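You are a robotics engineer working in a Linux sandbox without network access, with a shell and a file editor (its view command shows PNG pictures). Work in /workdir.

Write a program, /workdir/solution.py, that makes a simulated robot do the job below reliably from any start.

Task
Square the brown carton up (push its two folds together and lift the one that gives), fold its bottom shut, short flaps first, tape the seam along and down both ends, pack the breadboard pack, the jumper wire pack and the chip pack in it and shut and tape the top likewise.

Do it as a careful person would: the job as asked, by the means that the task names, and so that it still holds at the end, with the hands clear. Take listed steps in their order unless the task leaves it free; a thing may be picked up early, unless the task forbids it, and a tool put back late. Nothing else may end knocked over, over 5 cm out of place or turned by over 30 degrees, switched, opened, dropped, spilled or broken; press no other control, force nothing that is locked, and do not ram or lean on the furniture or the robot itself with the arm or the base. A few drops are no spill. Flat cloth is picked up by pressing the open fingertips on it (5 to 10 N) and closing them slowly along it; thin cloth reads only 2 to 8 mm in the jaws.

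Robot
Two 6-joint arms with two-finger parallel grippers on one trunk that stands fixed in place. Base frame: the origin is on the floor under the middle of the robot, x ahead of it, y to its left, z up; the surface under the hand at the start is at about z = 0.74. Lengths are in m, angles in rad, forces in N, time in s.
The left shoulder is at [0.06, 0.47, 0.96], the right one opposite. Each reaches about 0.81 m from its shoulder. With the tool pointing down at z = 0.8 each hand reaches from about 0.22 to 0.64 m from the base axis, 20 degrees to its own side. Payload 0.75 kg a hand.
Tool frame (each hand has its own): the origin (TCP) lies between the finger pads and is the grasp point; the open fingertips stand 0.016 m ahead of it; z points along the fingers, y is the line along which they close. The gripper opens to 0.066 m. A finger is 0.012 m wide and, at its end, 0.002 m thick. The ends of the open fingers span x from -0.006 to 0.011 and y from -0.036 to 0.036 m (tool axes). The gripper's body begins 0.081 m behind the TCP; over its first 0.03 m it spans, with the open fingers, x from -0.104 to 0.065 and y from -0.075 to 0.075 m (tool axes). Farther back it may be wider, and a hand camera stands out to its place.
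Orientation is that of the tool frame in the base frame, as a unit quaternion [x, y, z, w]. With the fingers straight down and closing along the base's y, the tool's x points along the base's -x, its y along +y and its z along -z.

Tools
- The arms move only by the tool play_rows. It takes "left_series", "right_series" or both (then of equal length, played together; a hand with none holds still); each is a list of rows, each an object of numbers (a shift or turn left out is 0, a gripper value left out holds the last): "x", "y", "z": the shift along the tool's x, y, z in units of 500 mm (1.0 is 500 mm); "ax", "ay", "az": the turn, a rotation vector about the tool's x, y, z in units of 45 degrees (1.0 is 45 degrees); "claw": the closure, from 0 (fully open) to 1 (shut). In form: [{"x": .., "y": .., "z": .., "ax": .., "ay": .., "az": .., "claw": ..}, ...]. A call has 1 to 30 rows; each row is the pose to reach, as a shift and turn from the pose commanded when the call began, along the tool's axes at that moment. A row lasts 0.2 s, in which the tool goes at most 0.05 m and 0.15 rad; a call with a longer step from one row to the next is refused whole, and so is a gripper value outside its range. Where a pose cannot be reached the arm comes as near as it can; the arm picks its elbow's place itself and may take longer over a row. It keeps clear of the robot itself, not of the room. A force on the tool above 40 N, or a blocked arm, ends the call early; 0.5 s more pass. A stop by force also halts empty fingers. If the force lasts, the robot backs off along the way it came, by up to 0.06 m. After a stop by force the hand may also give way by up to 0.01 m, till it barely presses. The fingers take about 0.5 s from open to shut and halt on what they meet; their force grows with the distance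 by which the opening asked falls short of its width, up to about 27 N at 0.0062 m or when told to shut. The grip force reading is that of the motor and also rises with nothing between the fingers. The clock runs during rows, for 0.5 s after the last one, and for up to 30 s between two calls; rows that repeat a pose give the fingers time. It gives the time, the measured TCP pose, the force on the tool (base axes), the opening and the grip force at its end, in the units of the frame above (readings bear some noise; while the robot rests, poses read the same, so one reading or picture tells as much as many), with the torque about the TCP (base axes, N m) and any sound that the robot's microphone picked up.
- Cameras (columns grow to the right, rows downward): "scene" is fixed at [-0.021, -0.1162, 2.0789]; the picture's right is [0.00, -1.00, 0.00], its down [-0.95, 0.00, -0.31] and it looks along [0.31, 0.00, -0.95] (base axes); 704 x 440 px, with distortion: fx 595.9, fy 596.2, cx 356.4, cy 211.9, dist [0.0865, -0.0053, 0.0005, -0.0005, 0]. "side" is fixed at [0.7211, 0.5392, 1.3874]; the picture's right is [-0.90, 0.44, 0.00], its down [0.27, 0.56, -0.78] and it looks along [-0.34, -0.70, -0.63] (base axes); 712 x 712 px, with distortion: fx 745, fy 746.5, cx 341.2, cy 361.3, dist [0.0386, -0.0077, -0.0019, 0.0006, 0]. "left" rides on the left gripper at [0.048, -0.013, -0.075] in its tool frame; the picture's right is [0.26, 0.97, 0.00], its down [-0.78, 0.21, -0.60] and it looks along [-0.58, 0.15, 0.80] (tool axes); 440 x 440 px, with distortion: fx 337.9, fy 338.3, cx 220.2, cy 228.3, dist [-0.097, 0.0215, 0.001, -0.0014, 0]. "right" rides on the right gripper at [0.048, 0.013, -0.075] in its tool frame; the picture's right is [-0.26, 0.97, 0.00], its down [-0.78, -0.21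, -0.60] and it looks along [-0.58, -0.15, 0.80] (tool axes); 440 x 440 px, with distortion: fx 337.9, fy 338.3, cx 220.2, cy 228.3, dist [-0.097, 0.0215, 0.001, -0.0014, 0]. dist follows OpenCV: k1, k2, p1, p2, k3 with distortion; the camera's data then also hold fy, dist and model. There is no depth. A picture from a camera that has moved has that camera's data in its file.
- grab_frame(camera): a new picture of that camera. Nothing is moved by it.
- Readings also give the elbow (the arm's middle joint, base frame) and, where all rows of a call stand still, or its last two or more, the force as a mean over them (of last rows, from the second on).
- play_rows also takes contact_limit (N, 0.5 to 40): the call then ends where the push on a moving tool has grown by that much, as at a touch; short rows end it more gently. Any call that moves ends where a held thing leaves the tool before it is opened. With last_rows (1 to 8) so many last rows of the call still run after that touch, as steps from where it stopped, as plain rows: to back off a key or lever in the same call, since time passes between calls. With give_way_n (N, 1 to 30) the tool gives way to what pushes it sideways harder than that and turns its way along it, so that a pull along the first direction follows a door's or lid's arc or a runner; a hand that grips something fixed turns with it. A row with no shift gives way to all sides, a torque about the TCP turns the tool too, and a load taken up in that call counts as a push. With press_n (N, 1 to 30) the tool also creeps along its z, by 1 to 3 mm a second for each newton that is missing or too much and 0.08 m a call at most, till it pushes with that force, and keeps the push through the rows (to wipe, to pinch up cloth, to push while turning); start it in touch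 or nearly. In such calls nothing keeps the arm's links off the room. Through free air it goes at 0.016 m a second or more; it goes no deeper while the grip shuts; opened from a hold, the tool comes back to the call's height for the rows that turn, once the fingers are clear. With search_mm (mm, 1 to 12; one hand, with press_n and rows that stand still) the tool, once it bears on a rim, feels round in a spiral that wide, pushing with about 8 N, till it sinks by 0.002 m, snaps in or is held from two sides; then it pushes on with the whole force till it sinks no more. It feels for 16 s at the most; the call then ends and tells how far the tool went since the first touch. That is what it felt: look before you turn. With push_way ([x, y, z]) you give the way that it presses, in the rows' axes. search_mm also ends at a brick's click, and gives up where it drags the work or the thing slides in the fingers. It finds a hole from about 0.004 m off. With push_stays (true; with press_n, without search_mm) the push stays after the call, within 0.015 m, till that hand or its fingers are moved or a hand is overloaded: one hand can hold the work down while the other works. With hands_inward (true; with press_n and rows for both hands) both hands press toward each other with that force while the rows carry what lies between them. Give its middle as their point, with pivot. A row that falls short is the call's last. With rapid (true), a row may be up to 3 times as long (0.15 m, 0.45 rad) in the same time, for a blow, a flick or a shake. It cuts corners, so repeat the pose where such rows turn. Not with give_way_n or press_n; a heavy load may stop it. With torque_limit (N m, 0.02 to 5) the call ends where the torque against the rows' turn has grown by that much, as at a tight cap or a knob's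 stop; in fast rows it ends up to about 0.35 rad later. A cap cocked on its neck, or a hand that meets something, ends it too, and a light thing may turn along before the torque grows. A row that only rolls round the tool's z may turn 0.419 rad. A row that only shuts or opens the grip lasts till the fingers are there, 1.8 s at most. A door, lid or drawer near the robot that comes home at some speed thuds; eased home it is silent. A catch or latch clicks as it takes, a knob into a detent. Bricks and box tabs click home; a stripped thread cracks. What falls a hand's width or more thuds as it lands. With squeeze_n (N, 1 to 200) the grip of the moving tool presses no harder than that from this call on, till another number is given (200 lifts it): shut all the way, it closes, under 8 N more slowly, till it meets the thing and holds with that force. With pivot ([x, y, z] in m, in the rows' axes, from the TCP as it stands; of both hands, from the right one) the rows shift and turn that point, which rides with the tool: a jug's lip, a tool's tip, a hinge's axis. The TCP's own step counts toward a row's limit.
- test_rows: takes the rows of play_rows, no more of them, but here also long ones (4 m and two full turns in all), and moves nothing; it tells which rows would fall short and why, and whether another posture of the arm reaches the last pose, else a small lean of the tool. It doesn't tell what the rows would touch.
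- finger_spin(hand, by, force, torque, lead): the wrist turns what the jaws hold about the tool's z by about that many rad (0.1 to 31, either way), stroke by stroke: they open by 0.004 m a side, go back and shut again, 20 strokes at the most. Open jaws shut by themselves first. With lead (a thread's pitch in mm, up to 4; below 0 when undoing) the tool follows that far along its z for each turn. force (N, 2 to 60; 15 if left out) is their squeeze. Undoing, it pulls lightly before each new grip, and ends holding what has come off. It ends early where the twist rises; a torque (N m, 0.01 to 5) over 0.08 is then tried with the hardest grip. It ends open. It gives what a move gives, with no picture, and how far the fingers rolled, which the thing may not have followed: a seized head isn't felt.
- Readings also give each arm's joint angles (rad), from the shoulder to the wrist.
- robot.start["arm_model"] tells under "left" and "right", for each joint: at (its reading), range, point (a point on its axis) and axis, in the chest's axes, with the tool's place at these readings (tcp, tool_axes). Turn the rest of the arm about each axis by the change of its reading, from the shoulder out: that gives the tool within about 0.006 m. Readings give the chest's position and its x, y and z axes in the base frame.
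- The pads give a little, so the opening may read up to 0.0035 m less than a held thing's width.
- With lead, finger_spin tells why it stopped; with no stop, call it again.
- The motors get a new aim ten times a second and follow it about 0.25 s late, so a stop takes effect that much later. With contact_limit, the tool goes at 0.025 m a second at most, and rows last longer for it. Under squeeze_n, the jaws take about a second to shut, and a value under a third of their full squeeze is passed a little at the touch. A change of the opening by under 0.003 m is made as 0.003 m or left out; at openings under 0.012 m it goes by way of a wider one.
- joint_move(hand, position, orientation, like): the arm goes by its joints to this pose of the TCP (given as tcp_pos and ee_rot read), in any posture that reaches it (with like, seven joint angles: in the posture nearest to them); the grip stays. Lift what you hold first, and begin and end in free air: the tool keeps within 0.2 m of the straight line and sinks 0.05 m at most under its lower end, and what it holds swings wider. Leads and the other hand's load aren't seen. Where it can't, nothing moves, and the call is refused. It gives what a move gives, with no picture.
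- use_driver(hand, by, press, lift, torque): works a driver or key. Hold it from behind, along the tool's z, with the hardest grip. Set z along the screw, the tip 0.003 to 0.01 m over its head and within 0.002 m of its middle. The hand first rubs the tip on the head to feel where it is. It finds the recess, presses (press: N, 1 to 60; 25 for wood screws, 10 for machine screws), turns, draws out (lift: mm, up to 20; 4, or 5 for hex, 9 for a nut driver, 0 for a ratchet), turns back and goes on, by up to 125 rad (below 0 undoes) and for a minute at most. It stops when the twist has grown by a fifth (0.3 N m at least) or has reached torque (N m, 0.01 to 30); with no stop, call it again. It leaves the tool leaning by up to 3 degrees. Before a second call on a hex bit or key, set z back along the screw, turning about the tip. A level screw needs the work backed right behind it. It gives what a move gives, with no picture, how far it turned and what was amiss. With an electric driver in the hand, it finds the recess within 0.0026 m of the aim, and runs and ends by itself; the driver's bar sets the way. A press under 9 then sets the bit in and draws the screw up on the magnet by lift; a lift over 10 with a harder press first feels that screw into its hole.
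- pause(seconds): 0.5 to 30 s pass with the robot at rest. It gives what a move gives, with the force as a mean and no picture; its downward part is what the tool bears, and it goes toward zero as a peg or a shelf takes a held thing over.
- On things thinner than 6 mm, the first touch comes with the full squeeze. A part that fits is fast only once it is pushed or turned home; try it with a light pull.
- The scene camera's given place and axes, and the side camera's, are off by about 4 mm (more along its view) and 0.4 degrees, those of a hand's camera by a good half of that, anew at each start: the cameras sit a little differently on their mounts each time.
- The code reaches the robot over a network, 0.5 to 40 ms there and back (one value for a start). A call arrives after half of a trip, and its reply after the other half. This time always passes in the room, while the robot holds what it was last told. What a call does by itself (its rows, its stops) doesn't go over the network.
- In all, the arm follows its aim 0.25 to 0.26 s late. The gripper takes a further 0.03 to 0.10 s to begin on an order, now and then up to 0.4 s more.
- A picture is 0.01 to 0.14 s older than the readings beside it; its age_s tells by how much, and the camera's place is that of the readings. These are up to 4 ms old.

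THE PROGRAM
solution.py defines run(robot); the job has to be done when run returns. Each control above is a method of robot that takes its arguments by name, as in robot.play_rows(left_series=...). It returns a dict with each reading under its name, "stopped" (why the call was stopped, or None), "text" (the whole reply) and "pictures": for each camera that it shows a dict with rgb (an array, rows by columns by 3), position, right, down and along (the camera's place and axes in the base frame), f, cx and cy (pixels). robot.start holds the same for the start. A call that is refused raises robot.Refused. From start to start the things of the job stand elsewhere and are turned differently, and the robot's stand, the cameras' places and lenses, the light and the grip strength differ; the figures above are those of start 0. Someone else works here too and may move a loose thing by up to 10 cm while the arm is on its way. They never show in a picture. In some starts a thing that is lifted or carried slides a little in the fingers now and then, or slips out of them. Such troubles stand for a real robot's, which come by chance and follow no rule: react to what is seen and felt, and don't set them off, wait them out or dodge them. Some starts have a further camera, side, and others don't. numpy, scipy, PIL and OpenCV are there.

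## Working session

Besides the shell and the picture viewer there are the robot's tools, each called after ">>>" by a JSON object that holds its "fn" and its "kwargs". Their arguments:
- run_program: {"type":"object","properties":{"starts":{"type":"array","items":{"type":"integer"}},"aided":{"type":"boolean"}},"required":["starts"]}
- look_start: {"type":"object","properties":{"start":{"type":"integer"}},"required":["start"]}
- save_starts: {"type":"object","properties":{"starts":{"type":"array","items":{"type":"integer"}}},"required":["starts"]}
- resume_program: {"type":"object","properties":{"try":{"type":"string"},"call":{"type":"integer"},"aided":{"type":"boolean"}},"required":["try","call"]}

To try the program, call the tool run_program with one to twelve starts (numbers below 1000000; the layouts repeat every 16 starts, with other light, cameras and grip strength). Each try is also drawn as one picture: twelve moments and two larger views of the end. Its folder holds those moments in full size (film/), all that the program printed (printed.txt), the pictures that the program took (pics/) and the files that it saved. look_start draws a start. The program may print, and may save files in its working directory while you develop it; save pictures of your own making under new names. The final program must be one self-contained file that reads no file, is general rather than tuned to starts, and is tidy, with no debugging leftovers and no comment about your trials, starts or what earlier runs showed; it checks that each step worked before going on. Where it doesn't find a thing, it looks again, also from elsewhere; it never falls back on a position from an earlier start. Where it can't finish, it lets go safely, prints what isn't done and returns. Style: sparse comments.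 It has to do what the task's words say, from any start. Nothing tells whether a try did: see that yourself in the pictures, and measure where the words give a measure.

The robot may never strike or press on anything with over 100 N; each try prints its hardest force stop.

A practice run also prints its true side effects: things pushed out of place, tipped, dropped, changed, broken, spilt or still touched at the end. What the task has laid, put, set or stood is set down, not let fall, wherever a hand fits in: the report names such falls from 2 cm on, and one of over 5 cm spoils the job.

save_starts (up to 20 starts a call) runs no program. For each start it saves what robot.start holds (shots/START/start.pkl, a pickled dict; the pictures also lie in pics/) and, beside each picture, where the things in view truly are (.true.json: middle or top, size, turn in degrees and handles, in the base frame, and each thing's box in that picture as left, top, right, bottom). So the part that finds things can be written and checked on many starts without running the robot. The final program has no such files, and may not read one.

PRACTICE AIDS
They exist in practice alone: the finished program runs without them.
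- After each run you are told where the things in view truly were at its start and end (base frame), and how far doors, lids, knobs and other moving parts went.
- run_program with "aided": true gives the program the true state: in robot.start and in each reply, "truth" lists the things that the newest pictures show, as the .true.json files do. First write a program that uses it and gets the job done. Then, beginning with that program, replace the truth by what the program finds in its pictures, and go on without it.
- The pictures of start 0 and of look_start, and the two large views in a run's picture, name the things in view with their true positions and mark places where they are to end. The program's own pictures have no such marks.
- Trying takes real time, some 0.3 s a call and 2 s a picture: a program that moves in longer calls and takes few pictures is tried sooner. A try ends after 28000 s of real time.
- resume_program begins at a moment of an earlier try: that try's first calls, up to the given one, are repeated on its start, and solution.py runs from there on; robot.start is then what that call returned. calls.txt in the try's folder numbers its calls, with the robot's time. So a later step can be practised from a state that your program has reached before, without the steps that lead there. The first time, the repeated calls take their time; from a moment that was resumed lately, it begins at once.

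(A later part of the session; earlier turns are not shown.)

```bash
cd /workdir && cat p/b_arms.py p/q_job.py
```

```text
# Moving the arms

SAG = V(0, -0.0135, -0.0095, 0, 0, 0)
RUB = 0.85 * V(0.0027, 0.0115, 0.0095, 0.0035, 0.0035, 0.003)
STIFF = V(70, 225, 225, 70, 130, 9)


class Trouble(Exception):
    pass


class Unseen(Trouble):
    pass


def capped(v, most):
    return v * min(1.0, most / max(np.linalg.norm(v), 1e-9))


class Arm:
    """What one arm is to do: its point `tip` (tool axes) belongs at `at`, turned as `R`, and pushes with `press`.
    `lead` and `twist` are small corrections learnt from the readings."""

    def __init__(self, side, reply):
        self.side = side
        self.offsets, self.base, self.tip = np.zeros(6), np.zeros(3), np.zeros(3)
        self.read(reply)
        self.restart(self.q)

    def restart(self, q):
        self.goal, self.drift = q, np.zeros(6)
        self.cmd, self.aim = fk(self.side, q - self.offsets), self.fk(q)
        self.at, self.R = self.aim[0] + self.aim[1] @ self.tip, self.aim[1]
        self.lead, self.twist, self.press, self.pressed = np.zeros((4, 3))
        self.yields = False

    def read(self, reply):
        h = self.side
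        told = joints_of(reply, h)
        self.q = told + self.offsets
        self.tcp, self.axes = self.fk(self.q)
        self.tcp = self.tcp + reply[h + "_tcp_pos"] - fk(h, told)[0]
        self.push = -V(*reply[h + "_contact_force"])
        self.width = reply[h + "_width"]

    def fk(self, q):
        p, R = fk(self.side, q)
        return p + self.base, R

    def posture(self, p, R, bend=1):
        return posture(self.side, p - self.base, R, bend)

    def margin(self, q):
        return -9.0 if q is None else min(margin(q), margin(q - self.offsets))

    @property
    def pos(self):
        return self.tcp + self.axes @ self.tip

    def use(self, tip):
        self.at = self.at + self.R @ (tip - self.tip)
        self.lead = self.lead + (rv(self.twist) - np.eye(3)) @ self.R @ (tip - self.tip)
        self.tip = tip

    def pose(self):
        """The TCP's pose; where the arm is too short, the hand leans toward the shoulder."""
        at, R = self.at + self.lead, rv(self.twist) @ self.R
        for _ in range(50):
            hand = R @ (self.tip + UP * HAND)
            back = SHOULDER[self.side] + self.base - at + hand
            if np.linalg.norm(back) < REACH:
                break
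            R = rv(unit(np.cross(back, hand)) * 0.005) @ R
        return at - R @ self.tip, R

    def order(self, p, R, press):
        """The command that brings the soft joints to this pose against sag, friction and the push."""
        q = ik(self.side, p - self.base, R, self.goal)
        if self.margin(q) < 0.03 or np.abs(q - self.goal).max() > 0.9:
            raise Trouble(f"the {self.side} arm cannot reach {np.round(p, 3)}")
        self.drift = np.clip(self.drift + (q - self.goal) / 0.002, -1, 1)
        self.goal, self.aim, self.pressed = q, (p, R), press
        axes, points = chain(self.side, q)[:2]
        bend = np.cross(axes, p - self.base + R @ self.tip - points) @ press / STIFF
        return fk(self.side, q - self.offsets + SAG + RUB * self.drift + bend)

    def trim(self, by_force=True, gain=0.7, most=0.007):
        """Correct by the last reading: by the place, and along the push by the force."""
        miss, along = self.at - self.pos, np.zeros(3)
        if self.yields:
            way = unit(self.press)
            lack = ((self.pressed - self.push) @ way) * (0.0017 - 0.0011 * way[2] ** 2) * by_force
            along = way * np.clip(self.lead @ way + gain * np.clip(lack, -0.012, 0.012), -0.03, 0.03)
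            self.lead, miss = self.lead - way * (self.lead @ way), miss - way * (miss @ way)
        self.lead = along + capped(self.lead + gain * miss, most)
        self.twist = capped(self.twist + gain * rlog(self.R @ self.axes.T), 0.04)

    def rebase(self):
        """Take the place reached as the aim, with the command unchanged."""
        self.lead, self.at = self.lead + self.at - self.pos, self.pos

    def relax(self):
        self.at = self.pos
        self.lead, self.twist, self.press = np.zeros((3, 3))


class Arms:
    def __init__(self, robot):
        self.robot = robot
        self.arm = {h: Arm(h, robot.start) for h in HANDS}
        self.left, self.right = self.arm["left"], self.arm["right"]
        self.heard = ""

    def take(self, reply):
        self.reply = reply
        self.heard += reply.get("heard") or ""
        for a in self.arm.values():
            a.read(reply)

    def play(self, paths, **options):
        """paths: hand -> one (position, axes, claw) for each row."""
        n = max(map(len, paths.values()))
        trial = {h: copy.copy(self.arm[h]) for h in paths}
        orders = {h: [] for h in paths}
        for k in range(n):
            legs, parts = {}, 1
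            for h, a in trial.items():
                p, R, claw = paths[h][min(k, len(paths[h]) - 1)]
                (p0, R0), a.cmd = a.cmd, a.order(p, R, a.pressed + (a.press - a.pressed) / min(n - k, max(3 - k, 1)))
                legs[h] = (p0, R0, a.cmd[0] - p0, rlog(R0.T @ a.cmd[1]), claw)
                parts = max(parts, math.ceil(np.linalg.norm(legs[h][2]) / 0.048), math.ceil(np.linalg.norm(legs[h][3]) / 0.145))
            for h, (p0, R0, shift, spin, claw) in legs.items():
                orders[h] += [(p0 + shift * s, R0 @ rv(spin * s), claw) for s in np.arange(1, parts + 1) / parts]
        n = max(map(len, orders.values()))
        for i in range(0, n, 30):
            series = {}
            for h, path in orders.items():
                a = self.arm[h]
                p0, R0 = a.cmd
                rows = series[h + "_series"] = []
                for p, R, claw in path[i:i + 30]:
                    step = np.r_[R0.T @ (p - p0) / 0.5, rlog(R0.T @ R) / (math.pi / 4)]
                    rows.append(dict(zip(("x", "y", "z", "ax", "ay", "az"), map(float, step))))
                    if claw is not None:
                        rows[-1]["claw"] = float(claw)
                a.cmd, a.goal, a.aim, a.drift, a.pressed = (p, R), trial[h].goal, trial[h].aim, trial[h].drift, trial[h].pressed
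            self.take(self.robot.play_rows(**series, **options))
            if self.reply["stopped"] or "out of reach" in self.reply["text"]:
                for a in self.arm.values():
                    a.restart(a.q)
                raise Trouble(f"a move was stopped: {self.reply['stopped'] or 'out of reach'}")
        for h in paths:
            a = self.arm[h]
            if np.abs(a.q - a.goal).max() > 1:
                a.restart(a.q)
                raise Trouble(f"the {h} arm did not follow")

    def go(self, ways, step=0.035, hold=0, **options):
        """ways: hand -> waypoint or list of them, each (place, axes, claw); None keeps. Hands go in step."""
        ways = {h: w if isinstance(w, list) else [w] for h, w in ways.items()}
        paths = {h: [] for h in ways}
        last = {h: self.arm[h].aim for h in ways}
        for k in range(max(map(len, ways.values()))):
            legs, n = {}, 1
            for h, way in ways.items():
                a = self.arm[h]
                at, R, claw = (*way[min(k, len(way) - 1)], None, None, None)[:3]
                a.at, a.R = a.at if at is None else at, a.R if R is None else R
                (p0, R0), (p1, R1) = last[h], a.pose()
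                legs[h] = (p0 + R0 @ a.tip, p1 + R1 @ a.tip, R0, rlog(R0.T @ R1), claw)
                far = max(np.linalg.norm(p1 - p0), np.linalg.norm(legs[h][1] - legs[h][0]))
                n = max(n, math.ceil(far / step), math.ceil(np.linalg.norm(legs[h][3]) / min(0.11, 6 * step)))
                last[h] = (p1, R1)
            for h, (t0, t1, R0, spin, claw) in legs.items():
                for s in np.arange(1, n + 1) / n:
                    R = R0 @ rv(spin * s)
                    paths[h].append((t0 + (t1 - t0) * s - R @ self.arm[h].tip, R, claw))
        self.play({h: path + path[-1:] * hold for h, path in paths.items()}, **options)

    def steer(self, ways, push={}, brace={}, step=0.02, by_force=True, **options):
        """Like go, after a correction by the last reading. push: hand -> force that it is to keep up,
        brace: hand -> force that it is to bear in its place."""
        for h in ways:
            a = self.arm[h]
            a.press, a.yields = push.get(h, brace.get(h, np.zeros(3))), h in push
            a.trim(by_force)
        self.go(ways, step, **options)

    def settle(self, hands=HANDS, within=0.0015, push={}, tries=4):
        for _ in range(tries):
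            off = []
            for h in hands:
                a = self.arm[h]
                miss = a.at - a.pos
                if h in push:
                    way = unit(push[h])
                    miss += way * ((np.linalg.norm(push[h]) - a.push @ way) * 0.0008 - miss @ way)
                off.append(np.linalg.norm(miss))
            if max(off) < within:
                return
            self.steer({h: () for h in hands}, push)

    def feel(self, hands, way=-UP, force=5.0, far=0.04, step=0.003):
        """Creep on till each hand bears on something; gives the places, None for no touch."""
        rest = {h: self.arm[h].push @ way for h in hands}
        found = {}
        for _ in range(math.ceil(far / step)):
            self.go({h: (self.arm[h].at + way * step,) for h in hands if h not in found})
            found.update({h: self.arm[h].pos for h in hands if h not in found and self.arm[h].push @ way > rest[h] + force})
            if len(found) == len(hands):
                break
        return {h: found.get(h) for h in hands}

    def swing(self, goals, hold=0, bend=1):
        """Go by the joints through free air. goals: hand -> (place, axes, claw)."""
        spans, n = {}, 1
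        for h, goal in goals.items():
            a = self.arm[h]
            a.relax()
            a.at, a.R, claw = (*goal, None)[:3]
            q1 = a.posture(*a.pose(), bend)
            if a.margin(q1) < 0.03:
                raise Trouble(f"the {h} arm cannot reach {np.round(a.at, 3)}")
            q0 = a.goal
            spans[h] = (q0, q1, claw)
            poses = [fk(h, q0 + (q1 - q0) * s) for s in np.linspace(0, 1, 21)]
            for (p0, R0), (p1, R1) in zip(poses, poses[1:]):
                n = max(n, math.ceil(20 * np.linalg.norm(p1 - p0) / 0.04), math.ceil(20 * np.linalg.norm(rlog(R0.T @ R1)) / 0.12))
        paths = {h: [] for h in goals}
        for h, (q0, q1, claw) in spans.items():
            lowest = min(fk(h, q0)[0][2], fk(h, q1)[0][2])
            for k in range(1, n + hold + 1):
                q = q0 + (q1 - q0) * min(k / n, 1)
                p, R = fk(h, q)
                raised = ik(h, V(*p[:2], max(p[2], lowest)), R, q)
                paths[h].append((*self.arm[h].fk(q if raised is None else np.r_[raised[:3], q[3:]]), claw))
        self.play(paths)

    def travel(self, h, q):
        """A joint move, which also sets the commanded pose anew."""
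        a, s = self.arm[h], -SIDE[h]
        told = q - a.offsets
        p, R = fk(h, told)
        like = V(s * told[0], told[1], 0, told[2], s * told[3], told[4], s * told[5])
        self.take(self.robot.joint_move(hand=h, position=p.tolist(), orientation=Rot.from_matrix(R).as_quat().tolist(),
                                        like=like.tolist()))
        a.restart(q)


# The job

class Job(Taping):
    def retreat(self, hands=HANDS):
        """Draw the hands back from the work, and lay down what they still carry."""
        loaded = {h: holds() for h, holds in (("right", self.holds_gun), ("left", self.holds_pack)) if h in hands}
        for h in loaded:
            a = self.arm[h]
            a.relax()
            a.R = a.axes
            with suppress(Trouble):
                if not loaded[h] and 0.001 < a.width < 0.06:
                    self.go({h: (None, None, max(0.0, 0.6 - a.width / 0.066))}, hold=3)
                self.go({h: (a.at + 0.045 * (UP if a.R[2, 2] < -0.77 else -a.R[:, 2]),)}, 0.012)
                while a.at[2] < 1.0:
                    self.go({h: (a.at + UP * 0.05,)}, 0.02)
        for h in loaded:
            a = self.arm[h]
            a.use(np.zeros(3))
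            self.travel(h, a.posture(*(GUN_HIGH if h == "right" and loaded[h] else (REST[h], DOWN))))
        if loaded.get("left"):
            self.lay_aside()
        if loaded.get("right"):
            self.return_gun()
        self.carried = None
        self.rest(hands)

    def attempt(self, act, *arguments, hands=HANDS):
        try:
            return act(*arguments)
        except (Trouble, self.robot.Refused) as trouble:
            print(f"Trying again: {trouble}.")
        try:
            self.retreat(hands)
        except (Trouble, self.robot.Refused):
            self.retreat(hands)

    def until(self, act, done, ends, failure, tries=4):
        """Act on the carton till a look at it shows that done. ends: which way up it may be afterwards."""
        for _ in range(tries):
            self.attempt(act, self.carton)
            self.carton = self.attempt(self.find_carton, ends) or self.find_carton(ends)
            if done(self.carton):
                return
        raise Trouble(failure)

    def prepare(self):
        for h in HANDS:
            self.travel(h, posture(h, REST[h], DOWN))
        self.calibrate()
        self.table_edge = min(-0.62, np.percentile(GRID[self.look().plan("table", TABLE)][:, 1], 0.2))

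    def clear_table(self):
        """Set the packs aside on the bench, as the carton needs the table."""
        self.spots = dict(zip(reversed(PACKS), self.bench_spots()))
        self.rest()
        self.things = {name: self.search(name, partial(self.spot_pack, name), ["left"]) for name in PACKS}
        for _ in range(14):
            waiting = [pack for pack in self.things.values() if pack.ground < BENCH - 0.01]
            if not waiting:
                return self.rest()
            name = min(waiting, key=lambda pack: (self.way_aside(pack) is None, np.linalg.norm(pack.middle - SHOULDER["left"]))).name
            self.attempt(self.set_aside, name)
            self.things[name] = self.find_pack(name)
        raise Trouble("the packs could not be set aside")

    def square_up(self):
        self.carton = None
        self.until(lambda tube: self.square(), lambda tube: tube.shear > 65, ["side"], "the carton does not open", 5)

    def stand_up(self):
        self.until(self.stand, lambda carton: carton.end == "bottom", ["side", "bottom"], "the carton does not stand up")

    def fold(self):
        self.until(self.fold_short, lambda box: min(box.flaps[1::2]) > 50, [self.carton.end], "the short flaps do not stay down")

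    def seal(self, box):
        """Shut the long flaps, unless tape holds them already, and lay one strip."""
        if box.tape > 0.3:
            self.hold_aside(box)
        else:
            goal = self.tape_place(box.end)
            self.fold_long(box, goal)
            self.carton = box = self.examine(goal.c[:2], goal.yaw, [box.end], ["right"])
            if min(box.flaps[::2]) < 70:
                raise Trouble("the long flaps are not held shut")
        holding = self.left.at, self.left.R
        for _ in range(5):
            if self.attempt(self.start_strip, box, hands=["right"]):
                return self.end_strip(box)
            self.hold_down(*holding)
        raise Trouble("the strip could not be begun")

    def close(self):
        self.gun_home = None
        self.until(self.seal, lambda box: box.tape == 1, [self.carton.end], "the tape does not cover the seam and both ends", 5)
        for _ in range(3):
            if self.attempt(self.lay_out_gun, self.gun_home, self.gun_home.near):
                return self.rest()
        raise Trouble("the tape gun is not back in its place")

    def shift(self, x, y, yaw):
        end = self.carton.end
        there = lambda box: abs(box.c[1] - y) < 0.02 and abs(box.yaw - yaw) < 7
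        if not there(self.carton):
            self.until(lambda box: self.slide(box, Box(end, x, y, yaw)), there, [end], "the carton does not slide")

    def turn_over(self):
        def flip(box):
            self.shift(*TURN_AT, 0)
            self.flip(self.carton)

        self.until(flip, lambda box: box.end == "top", ["top", "bottom"], "the carton does not turn over")

    def load(self):
        self.shift(*LOAD_AT)
        floor = TABLE + 2 * BOARD
        self.things["carton"] = Pack("carton", self.carton.c, self.carton.yaw, V(SHORT + 0.01, LONG + 0.01, 2 * HIGH))
        for name in PACKS:
            self.until(lambda box: self.stow(name, box, floor), lambda box: self.packed(name, box), ["top"], f"the {name} is not in the carton", 6)
            floor += self.things.pop(name).size[2]


STEPS = (("find the carton", Job.prepare), ("clear the table", Job.clear_table), ("square the carton up", Job.square_up),
         ("stand it bottom up", Job.stand_up), ("fold the short bottom flaps", Job.fold), ("shut and tape the bottom", Job.close),
         ("turn it over", Job.turn_over), ("pack the three packs", Job.load), ("fold the short top flaps", Job.fold),
         ("shut and tape the top", Job.close))


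def run(robot):
    job = Job(robot)
    for k, (_, step) in enumerate(STEPS):
        try:
            step(job)
        except Exception as trouble:
            with suppress(Trouble, robot.Refused):
                job.retreat()
            print(f"Stopped: {trouble}. Not done: {', '.join(what for what, _ in STEPS[k:])}.")
            return
    print("The carton is packed, shut and taped at both ends.")
```

```bash
cd /workdir && cat p/o_tape.py
```

```text
# Handling the tape gun

GUN_TOOL = Ry(-38) @ DOWN
ROLLER, ROLLER_RADIUS = GUN_TOOL.T @ V(0.1883, -0.0327, 0.003), 0.0125
GUN_WEIGHT, GUN_HIGH = UP * 4.5, (V(0.38, -0.42, 1.06), Rz(20) @ GUN_TOOL)
GUN_AT, GUN_TURN_AT = Gun(0.46, -0.46, 10), Gun(0.45, -0.45, 25)


class GunHandling(Folding):
    gun_home, gun_taken = None, False

    def find_gun(self):
        """The gun, or None unless two views agree that it lies flat."""
        with suppress(Unseen):
            gun = self.search("tape gun", self.spot_gun, ["right"])
            x, y, z = gun.c - gun.W[:, 0] * 0.04
            for q in self.vantages("right", V(np.clip(x, 0.3, 0.55), max(y, -0.5), z), (0.3, 0.26))[:1]:
                self.peer("right", q)
            closer, agree = gun.refitted([self.look("right")], 0.005)
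            if agree > (60 if gun.apart(closer)[0] < 0.006 else 150):
                return closer
            self.rest(["right"])

    def followed(self, poses, bend):
        """As many of the poses as the right hand can pass through, clear of the wall, the platform and the carton."""
        R, last = self.right, None
        for k, (p, axes) in enumerate(poses):
            q, points = R.posture(p, axes, bend), p + HAND_POINTS @ axes.T
            x, y, z = points[HAND_POINTS[:, 2] < -0.05].T
            easy = R.margin(q) > 0.06 and q[2] > 0.5 and abs(q[3]) < 2.2 and abs(q[4]) > 0.22 and (not k or np.abs(q - last).max() < 0.8)
            clear = p[0] > 0.25 and y.min() > self.table_edge - 0.015 and (z > np.where(x < 0.195, PLATFORM, TABLE) + 0.01).all()
            if not (easy and clear) or self.carton.holds(points, 0.01).any():
                return poses[:k]
            last = q
        return poses

    def over_gun(self, gun, height):
        """The hand pitches up as far as needed to keep the wrist from going straight."""
        p, R = gun.grip()
        for pitch in np.arange(0, 1 + 400 * height):
            q = self.right.posture(p + UP * height, R @ Ry(-pitch))
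            if q is None or q[4] > 0.35:
                break
        return p + UP * height, R @ Ry(-pitch)

    def can_take(self, gun):
        return len(self.followed([self.over_gun(gun, height) for height in (0.045, 0.03, 0.012, 0)], -1)) == 4

    def gun_spot(self):
        return self.gun_home if self.gun_home and self.can_take(self.gun_home) else GUN_AT

    def shut_on_gun(self, gun):
        self.go({"right": (None, None, 1)}, hold=5)
        if not 0.018 < self.right.width < 0.036:
            raise Trouble("the fingers missed the tape gun")
        self.gun_home = self.gun_home or gun

    def lay_out_gun(self, goal, good):
        """However the gun has come to rest, work it toward the goal till it lies as is good."""
        for _ in range(9):
            gun = self.find_gun() or self.find_gun()
            if gun is None:
                self.nudge_gun()
            elif gun.side < 0:
                self.turn_gun(gun) if gun.near(GUN_TURN_AT) else self.move_gun(gun, GUN_TURN_AT)
            elif good(gun):
                return gun
            else:
                self.move_gun(gun, goal)
        raise Trouble("the tape gun does not lie as it should")

    def take_gun(self):
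        gun = self.lay_out_gun(self.gun_spot(), self.can_take)
        self.swing({"right": GUN_HIGH})
        self.swing({"right": (*self.over_gun(gun, 0.045), 0)}, bend=-1)
        again, agree = gun.refitted([self.look(), self.look("right")])
        if agree < 30 or gun.apart(again)[0] > 0.006:
            raise Trouble("the tape gun has been moved")
        self.steer({"right": self.over_gun(gun, 0.012)})
        self.steer({"right": self.over_gun(gun, 0)}, step=0.006)
        self.settle(["right"], 0.001)
        self.shut_on_gun(gun)
        self.gun_taken = True
        self.steer({"right": self.over_gun(gun, 0.045)}, brace={"right": GUN_WEIGHT})
        self.swing({"right": GUN_HIGH})
        self.right.use(ROLLER)

    def holds_gun(self):
        self.gun_taken &= self.right.width > 0.004
        return self.gun_taken

    def return_gun(self):
        spot = self.gun_spot()
        self.right.use(np.zeros(3))
        self.swing({"right": GUN_HIGH})
        self.swing({"right": self.over_gun(spot, 0.045)}, bend=-1)
        self.steer({"right": self.over_gun(spot, 0.015)}, brace={"right": GUN_WEIGHT})
        self.steer({"right": self.over_gun(spot, 0.001)}, brace={"right": GUN_WEIGHT}, step=0.008)
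        self.gun_taken = False
        self.go({"right": (None, None, 0)}, hold=3)
        self.go({"right": self.over_gun(spot, 0.045)})
        self.rest(["right"])

    def move_gun(self, gun, goal):
        """Draw the lying gun toward the goal, as far as one grasp allows."""
        if abs(gun.apart(goal)[1]) > 60:
            goal = GUN_AT
        ways = []
        for lean, pitch, spin, bend in product((0, 15, -15, 30, -30), (-10, 10, -38, -55), (0, 180), (1, -1)):
            poses = [gun.toward(goal, part).grip(0.105, pitch, lean, spin) for part in np.linspace(0, 1, 13)]
            p, R = poses[0]
            ways.append((self.followed([(p + UP * 0.04 - R[:, 2] * 0.04, R), (p + UP * 0.04, R)] + poses, bend), bend))
        poses, bend = max(ways, key=lambda way: len(way[0]))
        if len(poses) < 5:
            return self.nudge_gun()
        self.swing({"right": (*poses[0], 0.25)}, bend=bend)
        for pose in poses[1:3]:
            self.steer({"right": pose}, step=0.01)
        self.shut_on_gun(gun)
        self.go({"right": [(p + UP * 0.002, R) for p, R in poses[3:]]}, 0.012)
        self.steer({"right": ()})
        self.go({"right": (None, None, 0.25)}, hold=3)
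        self.go({"right": (self.right.at + UP * 0.04,)}, 0.015)
        self.rest(["right"])

    def turn_gun(self, gun):
        """Lift the gun by its tail till it hangs, spin it round, and lay it down nose first."""
        (tail, R), ahead = gun.grip(0.165, 0, 0, 180), gun.W[:, 0]
        arc = lambda angle: tail + 0.28 * (UP * sin(angle) + ahead * (1 - cos(angle)))
        self.swing({"right": (tail + UP * 0.05, R, 0.25)})
        self.steer({"right": (tail + UP * 0.012,)})
        self.steer({"right": (tail,)}, step=0.006)
        self.shut_on_gun(gun)
        self.go({"right": [(arc(20),), (arc(40),), (arc(55),), (arc(55) + UP * 0.08,)]}, 0.015)
        self.swing({"right": (self.right.at, gun.W @ DOWN)})
        self.go({"right": (None, gun.W @ Ry(-45) @ DOWN)})
        self.go({"right": [(arc(angle), gun.W @ Ry(-0.8 * angle) @ DOWN) for angle in (55, 40, 20, 2)]}, 0.015)
        self.go({"right": (None, None, 0.25)}, hold=3)
        self.go({"right": (tail + UP * 0.08,)})
        self.rest(["right"])

    def nudge_gun(self):
        """Feel along the line of sight for the gun's roll, press on it and draw it aside, so that it falls flat."""
        self.rest(["right"])
        roll, ray, handle = self.search("tape gun", self.spot_roll, ["right"])
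        toward, across = capped((GUN_AT.c - roll) * (1, 1, 0) / 0.1, 1), np.cross(UP, handle)
        aside = unit(toward + across * np.copysign(1, across @ toward))
        line = [roll + UP * 0.03 + ray * (z - roll[2] - 0.03) / ray[2] for z in np.arange(1.04, 0.765, -0.02)]
        passed = lambda R, way: self.followed([(p - R[:, 2] * 0.016, R) for p in way], 1)
        R = max((Rx(lean) @ Ry(pitch) @ DOWN @ Rz(spin) for lean, pitch, spin in product((0, -15, -30, -45), (-10, -30), (0, 90, -90))),
                key=lambda R: len(passed(R, line)))
        last = len(passed(R, line)) - 1
        if last < 4:
            raise Trouble("the tape gun is out of reach")
        first = 6 * (last > 8)
        self.right.use(V(0, 0, 0.016))
        self.swing({"right": (line[0], R, 1)})
        self.steer({"right": (line[first],)})
        self.feel(["right"], ray, 4.0, np.linalg.norm(line[last] - line[first]), 0.005)
        way = [self.right.pos + aside * 0.02 * k for k in range(5)]
        for p in way[:len(passed(R, way))]:
            self.steer({"right": (p,)}, {"right": -UP * 8}, step=0.008, by_force=False)
        self.right.relax()
        self.go({"right": (V(*self.right.at[:2], 1.04),)})
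        self.rest(["right"])


# Taping

WALL = ENDS + ROLLER_RADIUS


class Taping(GunHandling):
    def roller_room(self, box, u, z, lean, cant=0, yaw=0):
        """The gun upright over the seam, leaning back by `lean`; z counts from the shut flaps.
        Gives the room that the joints have there, and the pose."""
        at = box.at(u, 0.004 * (u > ENDS), z + 0.002)
        R = box.W @ Rz(yaw) @ Ry(cant) @ np.column_stack([-UP, -Y, -X]) @ Rz(lean) @ GUN_TOOL
        q = self.right.posture(at - R @ ROLLER, R)
        return -9 if q is None else min(self.right.margin(q), q[2] - 0.43, q[4] - 0.12, -q[5]), (at, R)

    def roller_pose(self, box, u, z, lean, rock=0):
        """rock turns the roller out of square with the end walls. Where the arm has little room, the gun
        leans less, cants a little or rocks less."""
        ways = [(lean - less, 0) for less in range(0, 13, 2)] if lean > 55 else [(lean, cant) for cant in (0, -2, 2, -4, 4, -6, 6)]
        for yaw in np.linspace(90 - box.shear + 5 * rock if rock else 0, 0, 6):
            room, pose = max((self.roller_room(box, u, z, *way, yaw) for way in ways), key=lambda found: min(found[0], 0.15))
            if room > 0.1:
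                break
        return pose

    def tape_place(self, end):
        """Where the carton has to stand for the right arm to get at both end walls."""

        def room(place):
            x, y, yaw = place
            return min(self.roller_room(Box(end, x, y, yaw), -WALL, -0.048, 10)[0],
                       self.roller_room(Box(end, x, y, yaw - 2), WALL, -0.052, 64)[0], 0.2)

        return Box(end, *max(product((0.34, 0.33), (-0.12, -0.13, -0.14, -0.15, -0.16), range(27, 41)), key=room))

    def roll(self, box, u, z, lean, ahead=0.0, down=0.0, rock=0, step=0.008):
        """Move the roller, pressing with these forces; tells whether the tape was heard to take."""
        before = self.heard.count("rip")
        self.steer({"right": self.roller_pose(box, u, z, lean, rock)}, brace={"right": GUN_WEIGHT + box.u * ahead - UP * down}, step=step)
        if not self.holds_gun():
            raise Trouble("the tape gun has slipped out")
        return self.heard.count("rip") > before

    def run_wall(self, box, side, stops):
        """Roll along an end wall by these stops, each (z, lean). The roller bears with one edge only, which may
        lie beside the strip, so it is rocked wherever the tape isn't heard to take."""
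        rock = side
        for depth in np.arange(0, 0.018, 0.0025):
            stuck = self.roll(box, side * (WALL - depth), *stops[0], -side * 4, rock=rock)
            if stuck or depth > 0.004 and -side * self.right.push @ box.u > 8:
                break
            rock = -rock
        if not stuck and side < 0:
            return False
        u = side * (WALL - np.clip(depth + 0.002, 0.004 - 0.002 * side, 0.01 - 0.004 * side))
        for stop in stops[1:]:
            if not self.roll(box, u, *stop, -side * 4.5, rock=rock):
                rock = -rock
                self.roll(box, u, *stop, -side * 4.5, rock=rock)
        return True

    def hold_aside(self, box):
        """The left hand leaves the seam and holds the carton by the far flap."""
        L = self.left
        L.relax()
        self.go({"left": [(L.at + UP * 0.012,), (L.at + UP * 0.03 + box.u * 0.06,)]}, 0.012)
        L.use(V(0.011, 0, 0.016))
        spot = box.at(0.05, 0.05, 0.005)
        self.swing({"left": (spot + UP * 0.03, box.W @ Rz(-65) @ leaning("left", 45) @ Rz(90), 1)})
        self.steer({"left": (spot + UP * 0.006,)})
        self.steer({"left": (spot,)}, {"left": -UP * 16}, by_force=False)

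    def start_strip(self, box):
        """Fetch the gun and run the tape up the right end."""
        self.take_gun()
        ready = self.roller_pose(box, -WALL - 0.045, 0.05, 30)
        self.swing({"right": ready})
        self.roll(box, -WALL - 0.03, -0.049, 18, step=0.02)
        self.roll(box, -WALL - 0.008, -0.048, 11, rock=-1)
        if not self.run_wall(box, -1, ((-0.048, 10), (-0.028, 12), (-0.009, 14))):
            self.roll(box, -WALL - 0.03, -0.04, 18)
            self.go({"right": ready})
            raise Trouble("the tape does not take")
        return True

    def end_strip(self, box):
        """Run the tape along the seam and down the left end, cut it, and put the gun back."""
        L = self.left
        self.roll(box, -WALL - 0.002, 0.022, 18, 0, -2)
        self.roll(box, 0.008 - ENDS, 0.022, 18, 0, -1)
        self.roll(box, 0.008 - ENDS, ROLLER_RADIUS, 16, 1, 6)
        self.roll(box, -0.045, ROLLER_RADIUS, 14, 1, 7)
        self.hold_aside(box)
        self.roll(box, 0.03, ROLLER_RADIUS, 16, 1, 7)
        self.roll(box, ENDS - 0.006, ROLLER_RADIUS, 24, 1, 7)
        self.roll(box, WALL - 0.004, 0.016, 50)
        self.roll(box, WALL + 0.004, -0.004, 70, rock=1)
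        self.roll(box, WALL + 0.004, -0.011, 70, rock=1)
        self.run_wall(box, 1, ((-0.011, 70), (-0.03, 67), (-0.05, 62)))
        self.roll(box, WALL + 0.014, -0.047, 60)
        for z, lean in ((-0.02, 50), (0.02, 36), (0.07, 15)):
            self.roll(box, WALL + 0.028, z, lean, step=0.012)
        L.relax()
        self.go({"left": [(L.at + UP * 0.015,), (L.at + UP * 0.05 + box.u * 0.09 + box.v * 0.07,)]}, 0.015)
        self.return_gun()
        self.rest()
```

```bash
cd /workdir && cat p/z_dev.py dev/lg.py dev/x5.py mk; cat p/n_flaps.py
```

```text
import pickle as _pk, base64 as _b64, zlib as _z
np.set_printoptions(precision=4, suppress=True, linewidth=150)
LOG = []; MARKS = {}
def ff(v, k=1): return ','.join(f'{x*k:.0f}' for x in v)
class Done(Exception): pass
class Spy:
    def __init__(s, robot, n=0): s.r = robot; s.start = robot.start; s.Refused = robot.Refused; s.n = n; s.truth = robot.start.get('truth', []); s.job = None; s.last = robot.start
    def __getattr__(s, name):
        def call(**kw):
            r = getattr(s.r, name)(**kw); s.n += 1
            if 'truth' in r: s.truth = r['truth']
            if name == 'grab_frame': LOG.append(('pic', s.n, kw['camera'], {k: v for k, v in s.last.items() if k not in ('pictures', 'text')}, r['pictures'][kw['camera']], r.get('truth')))
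            elif name != 'test_rows':
                s.last = r
                LOG.append(('move', {h: s.job.arm[h].cmd for h in HANDS}, {k: v for k, v in r.items() if k != 'pictures'}, s.n, {h: (a.at, a.R, a.tip) for h, a in s.job.arm.items()}))
                s.job.take(r); s.job.heard = s.job.heard[:len(s.job.heard) - len(r.get('heard') or '')]; mark(s.job, str(s.n))
                if r.get('heard'): print(r['heard'].replace('rip', '~').replace(', ', ''), end='')
                if r['stopped']: print(f'STOP@{s.n}', r['stopped'][:70])
                for l in r.get('text', '').split('\n'):
                    if l and not l.startswith(('time_s', 'left_', 'right_', 'left joints', 'right joints', 'heard:', 'chest', 'stops so', 'stopped')): print(f'NOTE@{s.n}', l[:140])
            return r
        return call
def truth(J, cam=None):
    if cam: J.robot.grab_frame(camera=cam if cam != 'side' or 'side' in J.robot.start['pictures'] else 'scene')
    return {t['name'].replace('brown carton ', ''): t for t in J.robot.truth}
def tell(J, tag='', cam=None, hands=(), gun=False):
    T = truth(J, cam); s = f'<{tag}@{J.robot.n}> '
    for n, t in sorted(T.items()):
        k = ''.join(w[0] for w in n.split())
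        if 'now' in t and (k == 'lw' or (k[-1] == 'f' and abs(t['now']) > 1.9) or (k == 'rw' and 'left wall' not in T)): s += f"{k}={t['now']:.0f} "
    for n in ('brown carton', 'red tape gun')[:1 + gun]:
        if n in T: s += f"| {ff(T[n]['centre'], 1000)} y{T[n].get('yaw'):.0f} t{T[n].get('tilt')} "
    for h in hands: a = J.arm[h]; s += f'| {h[0].upper()} {ff(a.pos, 1000)} e {ff(a.pos - a.at, 1000)} P {ff(a.push)} '
    print(s); return T
def gtell(J, box, u, z, lean):
    T = truth(J); g = T.get('red tape gun'); R = J.right; s = f'<{u*1e3:.0f},{z*1e3:.0f},{lean}@{J.robot.n}>'; b = T.get('brown carton')
    if g and g['centre'][2] > 0.78:
        from scipy.optimize import least_squares
        c = V(*g['centre']); hd = V(*g['handles'][0]) - c; R0 = R.axes @ GUN_TOOL.T; y = math.radians(g['yaw'])
        def res(x):
            G = rv(x) @ R0
            return np.r_[(G @ V(-0.0935, -0.0175, 0) - hd) / 0.0005, (math.degrees(math.acos(np.clip(G[2, 2], -1, 1))) - g['tilt']) / 0.4, (G[1, 0] * math.cos(y) - G[0, 0] * math.sin(y)) / 0.01, x / 0.2]
        G = rv(least_squares(res, np.zeros(3)).x) @ R0
        s += ' ro ' + ff(box.W.T @ (c + G @ V(0.141, -0.05, 0) - box.at(0, 0, 0.002)), 1e3) + ' sl ' + ff(np.degrees(rlog(R0.T @ G)))
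    s += f' e {ff(box.W.T @ (R.pos - R.at), 1e3)} P {ff(box.W.T @ R.push)}'
    if b and truebox(T) is not None: t = truebox(T); s += f' | {ff(box.W.T @ (t[:3] - box.c), 1e3)} {t[3]:.0f}'
    print(s)
def truebox(T):
    t = T.get('brown carton')
    if not t or t['centre'][2] < 0.77: return None
    yaw = wrapped(t['yaw'] + 90); up = t['centre'][2] < 0.83
    sh = T.get('left wall', T.get('right wall', {'now': 88}))['now']
    return np.r_[V(*t['centre']) + Rz(yaw) @ V(0.072 * (-1 if up else 1), -0.07 * cos(sh), 0) + UP * HIGH / 2, yaw]
OUT = []; _print = print
def print(*a, end='\n'):
    OUT.append(' '.join(map(str, a)) + end)
    if 'Mock' in globals() and not (str(a[0])[:1] == '<' and ',' in str(a[0])[:8] or str(a[0])[:1] == '~'): _print(*a, end=end)
def after(name, f):
    old = getattr(Job, name)
    def new(J, *a, **k):
        r = old(J, *a, **k); f(J, r, *a); return r
    setattr(Job, name, new)
def _exam(J, b, *a):
    T = truth(J); t = T.get('brown carton'); tb = truebox(T) if b.end != 'side' else t and V(*t['centre'], t['yaw'] + 90)
    print(f'[{b.end}]', ff(b.c[:2], 1e3), f'y{b.yaw:.0f} s{b.shear:.0f}', ff(getattr(b, 'flaps', ())), f'T{b.tape:.2f}', 'err', tb is not None and ff((V(*b.c[:2], b.yaw) - tb[[0, 1, 3]]) * (1e3, 1e3, 1)), end=' '); tell(J)
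def _pick(J, r, name, *a):
    t = truth(J).get(name); L = J.left; p = J.things[name]
    print(f'<pick@{J.robot.n}>', name[:4], ff(p.middle, 1e3), int(p.yaw), r and ff(J.carried[1][:2]), r and t and (ff(L.axes.T @ (V(*t['centre']) - L.tcp), 1e3), t['tilt']))
after('examine', _exam); after('pick', _pick); after('pop', lambda J, *a: tell(J, 'pop', hands=HANDS))
after('roll', lambda J, r, *a: gtell(J, *a[:4])); after('drag', lambda J, r, m: print('drag', len(m), J.robot.n))
after('calibrate', lambda J, r: print('cal', *[ff(np.degrees(a.offsets)) for a in J.arm.values()]))
_retreat = Job.retreat
def retreat(J, *a):
    import sys, traceback; e = sys.exc_info()[1] or sys.last_value
    print(f'!!@{J.robot.n}', str(e)[:70], e and [(f.name, f.lineno) for f in traceback.extract_tb(e.__traceback__)[1:] if f.name not in ('new', 'go', 'steer', 'play')]); _retreat(J, *a)
Job.retreat = retreat
def _init(e, *a): import sys; Exception.__init__(e, *a); sys.last_value = e
Trouble.__init__ = _init
import sys; sys.last_value = None
def _gun(J, g, *a):
    t = truth(J).get('red tape gun'); e = ''
    if t: e = f"true {ff(t['centre'], 1e3)} y{t['yaw']:.0f} t{t['tilt']} err {g and ff((g.c - g.W @ V(.0367, .0113 * g.side, 0) - t['centre'])[:2], 1e3)}"
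    print(f'<gun@{J.robot.n}>', g and (ff(g.c[:2], 1e3), f'y{g.yaw:.0f} s{g.side}'), e)
after('find_gun', _gun); after('nudge_gun', lambda J, *a: print('nudged', J.robot.n)); after('move_gun', lambda J, *a: print('moved', J.robot.n)); after('turn_gun', lambda J, *a: print('turned', J.robot.n))
STAGES = [(n, (lambda J, f=f: getattr(J, f.__name__)())) for n, (_, f) in zip('cal park square stand short close flip load short2 close2'.split(), STEPS)]
import io as _io
class _P(_pk.Pickler):
    def persistent_id(s, o): return o.__name__ if isinstance(o, type) and globals().get(o.__name__) is o and o.__module__ == Done.__module__ else None
class _U(_pk.Unpickler):
    def persistent_load(s, n): return globals()[n]
def mark(J, name):
    f = _io.BytesIO(); _P(f).dump({k: v for k, v in J.__dict__.items() if k not in ('robot',)} | {'reply': {k: v for k, v in getattr(J, 'reply', {}).items() if k != 'pictures'}})
    MARKS[name] = (J.robot.n, f.getvalue())
def devrun(robot, stages):
    spy = Spy(robot, RESUME[1] if RESUME else 0)
    if RESUME:
        J = Job.__new__(Job); J.__dict__.update(_U(_io.BytesIO(_z.decompress(_b64.b64decode(RESUME[2])))).load()); J.robot = spy
        names = [s[0] for s in stages]; stages = stages[names.index(RESUME[0]):]
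    else: J = Job(spy)
    spy.job = J
    try:
        for name, f in stages:
            print('==', name, spy.n); mark(J, name); f(J)
        mark(J, 'end')
    except Done: print('gave up')
    except Exception as e:
        import traceback; print('EXC', repr(e)[:200], [(f.name, f.lineno) for f in traceback.extract_tb(e.__traceback__)[1:]], 'call', spy.n)
    finally:
        open('dev.txt', 'w').write(''.join(OUT)); 'Mock' in globals() or _print(*[l[:150] for l in ''.join(OUT).splitlines() if '!!' in l or 'EXC' in l or 'NOTE' in l][:8], sep='\n')
        _pk.dump(LOG, open('log.pkl', 'wb')); _pk.dump(MARKS, open('marks.pkl', 'wb'))
def DBG(fits, cost, errors):
    f = sorted(fits, key=cost); print('   ', *[f"{ff(x.flaps) or int(x.shear)}:{cost(x):.0f}" for x in f[:4]], f'n{len(errors(f[0]))} {(np.abs(errors(f[0])) < 3).mean():.2f}')
import sys; sys.path.insert(0,'/workdir/dev')
from util import *
exec(open('/workdir/dev/rp.py').read()); R=rp()
f=lambda v:','.join(f'{x:.0f}' for x in v)
for e in pickle.load(open(R+'/log.pkl','rb')):
    if e[0]!='move' or not int(sys.argv[2])<=e[3]<=int(sys.argv[3]): continue
    _,cmd,r,n,aim=e; s=f"{n}"
    for h in HANDS:
        if h[0] in sys.argv[1]:
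            p=V(*r[h+'_tcp_pos']); Q=Rot.from_quat(r[h+'_ee_rot']).as_matrix(); at,Ra,tip=aim[h]
            s+=f" |{h[0]} {f((p+Q@tip)*1000)} e {f((p+Q@tip-at)*1000)} r {f(np.degrees(rlog(Q@Ra.T)))} P {f(-V(*r[h+'_contact_force']))} w{r[h+'_width']*1000:.0f}"
    if 'c' in sys.argv[1]:
        for t in sorted(r.get('truth',[]),key=lambda t:t['name']):
            k=''.join(w[0] for w in t['name'].split()[2:])
            if t['name']=='brown carton': s+=f" |{f(V(*t['centre'])*1000)} y{t['yaw']:.0f} t{t['tilt']}"
            elif 'now' in t and (k=='lw' or (k[-1]=='f' and abs(t['now'])>1.9)): s+=f" {k}={t['now']:.0f}"
    print(s,(r['stopped'] or '')[:40])
UNTIL='close2'
def run(robot): devrun(robot,STAGES[:[n for n,f in STAGES].index(UNTIL)+1])
#!/usr/bin/env python3
# mk EXPERIMENT.py [RUN MARK [AS]]: build a dev solution.py, optionally resuming at a mark of a run
import sys,glob,pickle,base64,zlib
a=sys.argv[1:]; res=None
if len(a)>1:
    exec(open('/workdir/dev/rp.py').read()); R=rp(a[1]); n,st=pickle.load(open(R+'/marks.pkl','rb'))[a[2]]
    res=(a[-1],n,base64.b64encode(zlib.compress(st)).decode()); print('resume',R.split('/')[-1],n)
s=''.join(open(f).read() for f in sorted(glob.glob('/workdir/p/*.py')))+f'RESUME={res!r}\n'+open(a[0]).read()
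open('/workdir/solution.py','w').write(s)


# Folding the flaps

class Folding(Turning):
    def fold_short(self, box):
        """Crease both short flaps far in, so that they stay down."""
        at = lambda h, r, angle: box.at(SIDE[h] * (LONG / 2 - r * sin(angle)), 0, r * cos(angle) - 0.005)
        for a in self.arm.values():
            a.use(V(0, 0, 0.012))
        self.swing({h: (at(h, 0.06, -35) + UP * 0.08, box.W @ leaning(h, 25), 1) for h in HANDS})
        self.unmoved(box)
        self.steer({h: (at(h, 0.06, -25),) for h in HANDS})
        self.steer({h: (at(h, 0.055, -10),) for h in HANDS})
        for angle in range(10, 141, 20):
            k = np.clip((angle - 50) / 70, 0, 1)
            self.steer({h: (at(h, 0.052 - 0.017 * k, angle - 4), box.W @ leaning(h, 25 - 5 * k)) for h in HANDS}, step=0.01)
        self.go({h: (a.at + UP * 0.12 + SIDE[h] * box.u * 0.02, box.W @ leaning(h, 25)) for h, a in self.arm.items()})
        self.rest()

    @staticmethod
    def flap_grip(h, box, angle, back=0.0, out=0.0):
        """The right hand's pose at the right end of the far long flap, or the left's at the left end of the near one."""
        u, v = -SIDE[h] * box.u, -SIDE[h] * box.v
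        along, normal = UP * cos(angle) - v * sin(angle), v * cos(angle) + UP * sin(angle)
        tilt = 75 if h == "left" else 60
        R = frame(u * sin(tilt) - along * cos(tilt), -SIDE[h] * normal)
        return box.c + v * (SHORT + BOARD) / 2 - u * 0.077 + along * 0.051 + normal * out - R[:, 2] * back, R

    def pinch_flap(self, h, box, angle):
        self.arm[h].use(np.zeros(3))
        self.swing({h: (*self.flap_grip(h, box, angle, 0.07), 0)}, bend=-SIDE[h])
        if h == "right":
            self.unmoved(box)
        self.steer({h: self.flap_grip(h, box, angle)})
        self.steer({h: (None, None, 1)}, hold=4)
        if not 0.001 < self.arm[h].width < 0.006:
            raise Trouble("the flap is not in the fingers")

    def draw(self, found, box, angle):
        """The right hand takes the far long flap and draws the carton to `box`."""
        self.pinch_flap("right", found, angle)
        way = [found.toward(box, part) for part in (0.25, 0.5, 0.75, 1)]
        self.go({"right": [(p + UP * 0.002, R) for p, R in (self.flap_grip("right", step, angle) for step in way)]}, 0.01)
        self.steer({"right": self.flap_grip("right", box, angle)})

    def pass_short(self, box):
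        """The left hand keeps the short flaps down till the far long flap has come over them."""
        L, u, W = self.left, box.u, box.W
        L.use(V(0, -0.0345, 0.015))
        self.swing({"left": (box.at(0.073, 0, 0.13), W @ leaning("left", 32), 0)})
        self.steer({"left": [(box.at(0.003, 0, 0.076),), (box.at(-0.047, 0.015, 0.061),)], "right": ()})
        self.steer({"left": [(box.at(-0.047, 0.015, -0.003), W @ leaning("left", 25)), (box.at(-0.047, -0.004, -0.005),)]}, step=0.008)
        for angle in (20, 40):
            self.steer({"right": self.flap_grip("right", box, angle)}, step=0.012)
        self.go({"left": [(L.at + UP * 0.06 + u * 0.01, W @ leaning("left", 32)), (L.at + UP * 0.13 + u * 0.1,)]}, 0.015)

    def crease_near(self, box):
        """With the far flap in the right hand, the left creases the near one so that it stays leaning in."""
        self.steer({"right": self.flap_grip("right", box, 70)}, step=0.01)
        self.steer({"right": ()})
        self.pinch_flap("left", box, 0)
        for angle in (25, 50, 72):
            self.steer({"left": self.flap_grip("left", box, angle)}, step=0.012)
        self.go({"left": self.flap_grip("left", box, 42)}, 0.02)
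        self.go({"left": (None, None, 0.5)}, hold=3)
        self.go({"left": self.flap_grip("left", box, 42, 0.08)}, 0.02)

    def fold_long(self, found, goal):
        """The right hand folds the far long flap and the left the near one.
        The carton is drawn to `goal`, where the left hand goes on holding both."""
        L, box, begun = self.left, Box(found.end, *FOLD_AT), found.flaps[0] > 20
        self.draw(found, box, 38 * begun)
        if not begun:
            self.pass_short(box)
        self.steer({"right": [self.flap_grip("right", box, angle) for angle in (54, 70)]}, step=0.012)
        if found.flaps[2] < 22:
            self.crease_near(Box(box.end, *NEAR_AT))
        box = goal
        self.steer({"right": self.flap_grip("right", box, 70)}, step=0.01)
        self.steer({"right": ()})
        near = lambda angle: box.at(0.04, 0.037 * sin(angle) - SHORT / 2 - BOARD * cos(angle), 0.001 + 0.037 * cos(angle) + BOARD * sin(angle))
        L.use(V(0.011, -0.0335, 0.016))
        self.swing({"left": (near(34) + UP * 0.06, box.W @ leaning("left", 42) @ Rz(90), 0)})
        self.steer({"left": (near(34) + UP * 0.01,)})
        for angle in (50, 72):
            self.steer({"left": (near(angle),)}, brace={"left": -UP * (angle - 40) / 3}, step=0.008)
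        self.go({"right": (*self.flap_grip("right", box, 70, 0, 0.004), 0.7)}, hold=3)
        self.go({"right": self.flap_grip("right", box, 70, 0.08, 0.006)}, 0.015)
        self.hold_down(near(90))
        self.rest(["right"])

    def hold_down(self, *pose):
        self.steer({"left": pose}, {"left": -UP * 16}, step=0.008, by_force=False)
        self.settle(["left"], 0.003, {"left": -UP * 22})
```

```bash
cd /workdir && cat p/a_geo.py; (timeout 500 python3 dev/mock.py dev/x5.py 6,11 fast | tail -20)
```

```text
import copy
import math
from contextlib import suppress
from functools import partial
from itertools import product

import cv2
import numpy as np
from scipy import ndimage
from scipy.spatial import KDTree
from scipy.spatial.transform import Rotation as Rot

HANDS = ("left", "right")
SIDE = {"left": 1.0, "right": -1.0}
TABLE, BENCH, PLATFORM = 0.74, 0.8, 0.83
DOWN = np.diag([-1.0, 1.0, -1.0])


def V(*a):
    return np.array(a, float)


X, Y, UP = V(1, 0, 0), V(0, 1, 0), V(0, 0, 1)


def unit(v):
    return np.asarray(v, float) / np.linalg.norm(v)


def rv(v):
    return Rot.from_rotvec(v).as_matrix()


def rlog(R):
    return Rot.from_matrix(R).as_rotvec()


def turn(axis, a):
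    c, s = math.cos(a), math.sin(a)
    if axis == 0:
        return np.array([[1, 0, 0], [0, c, -s], [0, s, c]])
    if axis == 1:
        return np.array([[c, 0, s], [0, 1, 0], [-s, 0, c]])
    return np.array([[c, -s, 0], [s, c, 0], [0, 0, 1]])


def Rx(deg):
    return turn(0, math.radians(deg))


def Ry(deg):
    return turn(1, math.radians(deg))


def Rz(deg):
    return turn(2, math.radians(deg))


def cos(deg):
    return math.cos(math.radians(deg))


def sin(deg):
    return math.sin(math.radians(deg))


def tan(deg):
    return math.tan(math.radians(deg))


def frame(z, y):
    z = unit(z)
    y = unit(y - z * np.dot(y, z))
    return np.column_stack([np.cross(y, z), y, z])


def leaning(h, tilt):
    """The hand points down and leans out to its own side."""
    return Rx(-SIDE[h] * tilt) @ DOWN


# Arm kinematics

SHOULDER = {"left": V(0.06, 0.47, 0.96), "right": V(0.06, -0.47, 0.96)}
UPPER, BENT, FORE, HAND, REACH = math.hypot(0.3, 0.06), math.atan2(0.06, 0.3), 0.3, 0.2, 0.599
LIMITS = np.array([[-3.05, 3.05], [-1.81, 1.22], [0.04, 3.1], [-3.05, 3.05], [-1.83, 2.19], [-3.05, 3.05]])
TOOL0 = np.array([[0, 0, 1.0], [0, 1, 0], [-1, 0, 0]])


def joints_of(reply, h):
    q, s = reply[h + "_joint angles"], -SIDE[h]
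    return V(s * q[0], q[1], q[3], s * q[4], q[5], s * q[6])


def chain(h, q):
    """The joints' axes, points on them, and the tool's pose."""
    R1 = turn(2, q[0])
    elbow = SHOULDER[h] + R1 @ turn(1, q[1]) @ V(0.06, 0, 0.3)
    R3 = R1 @ turn(1, q[1] + q[2] - math.pi / 2)
    wrist = elbow + R3[:, 0] * FORE
    R4 = R3 @ turn(0, q[3])
    R = R4 @ turn(1, q[4]) @ turn(0, q[5]) @ TOOL0
    axes = np.array([UP, R1[:, 1], R1[:, 1], R3[:, 0], R4[:, 1], R[:, 2]])
    points = np.array([SHOULDER[h], SHOULDER[h], elbow, wrist, wrist, wrist])
    return axes, points, wrist + R[:, 2] * HAND, R


def fk(h, q):
    return chain(h, q)[2:]


def postures(h, p, R):
    w = p - R[:, 2] * HAND - SHOULDER[h]
    r, d = math.hypot(w[0], w[1]), np.linalg.norm(w)
    if not 0.1 < d < UPPER + FORE - 1e-4:
        return []
    q1 = math.atan2(w[1], w[0])
    q2 = math.atan2(r, w[2]) - math.acos((UPPER ** 2 + d * d - FORE ** 2) / (2 * UPPER * d)) - BENT
    q3 = math.acos((d * d - UPPER ** 2 - FORE ** 2) / (2 * UPPER * FORE)) + BENT
    M = (turn(2, q1) @ turn(1, q2 + q3 - math.pi / 2)).T @ R @ TOOL0.T
    return [V(q1, q2, q3, math.atan2(s * M[1, 0], -s * M[2, 0]), s * math.acos(np.clip(M[0, 0], -1, 1)),
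              math.atan2(s * M[0, 1], s * M[0, 2])) for s in (1, -1)]


def ik(h, p, R, near):
    return min(postures(h, p, R), key=lambda q: np.abs(q - near).sum(), default=None)


def posture(h, p, R, bend=1):
    """The joint angles for a pose, with the wrist bent to the given side."""
    return next((q for q in postures(h, p, R) if q[4] * bend > 0), None)


def margin(q):
    return -9.0 if q is None else float(min((q - LIMITS[:, 0]).min(), (LIMITS[:, 1] - q).min()))


6 t=729 calls 442 pics 95 Not 340,-120 34 Not 330,-160 29 
11 t=704 calls 434 pics 94 Not 340,-120 34 Not 330,-160 29 end_strip:llean=-3@494
```

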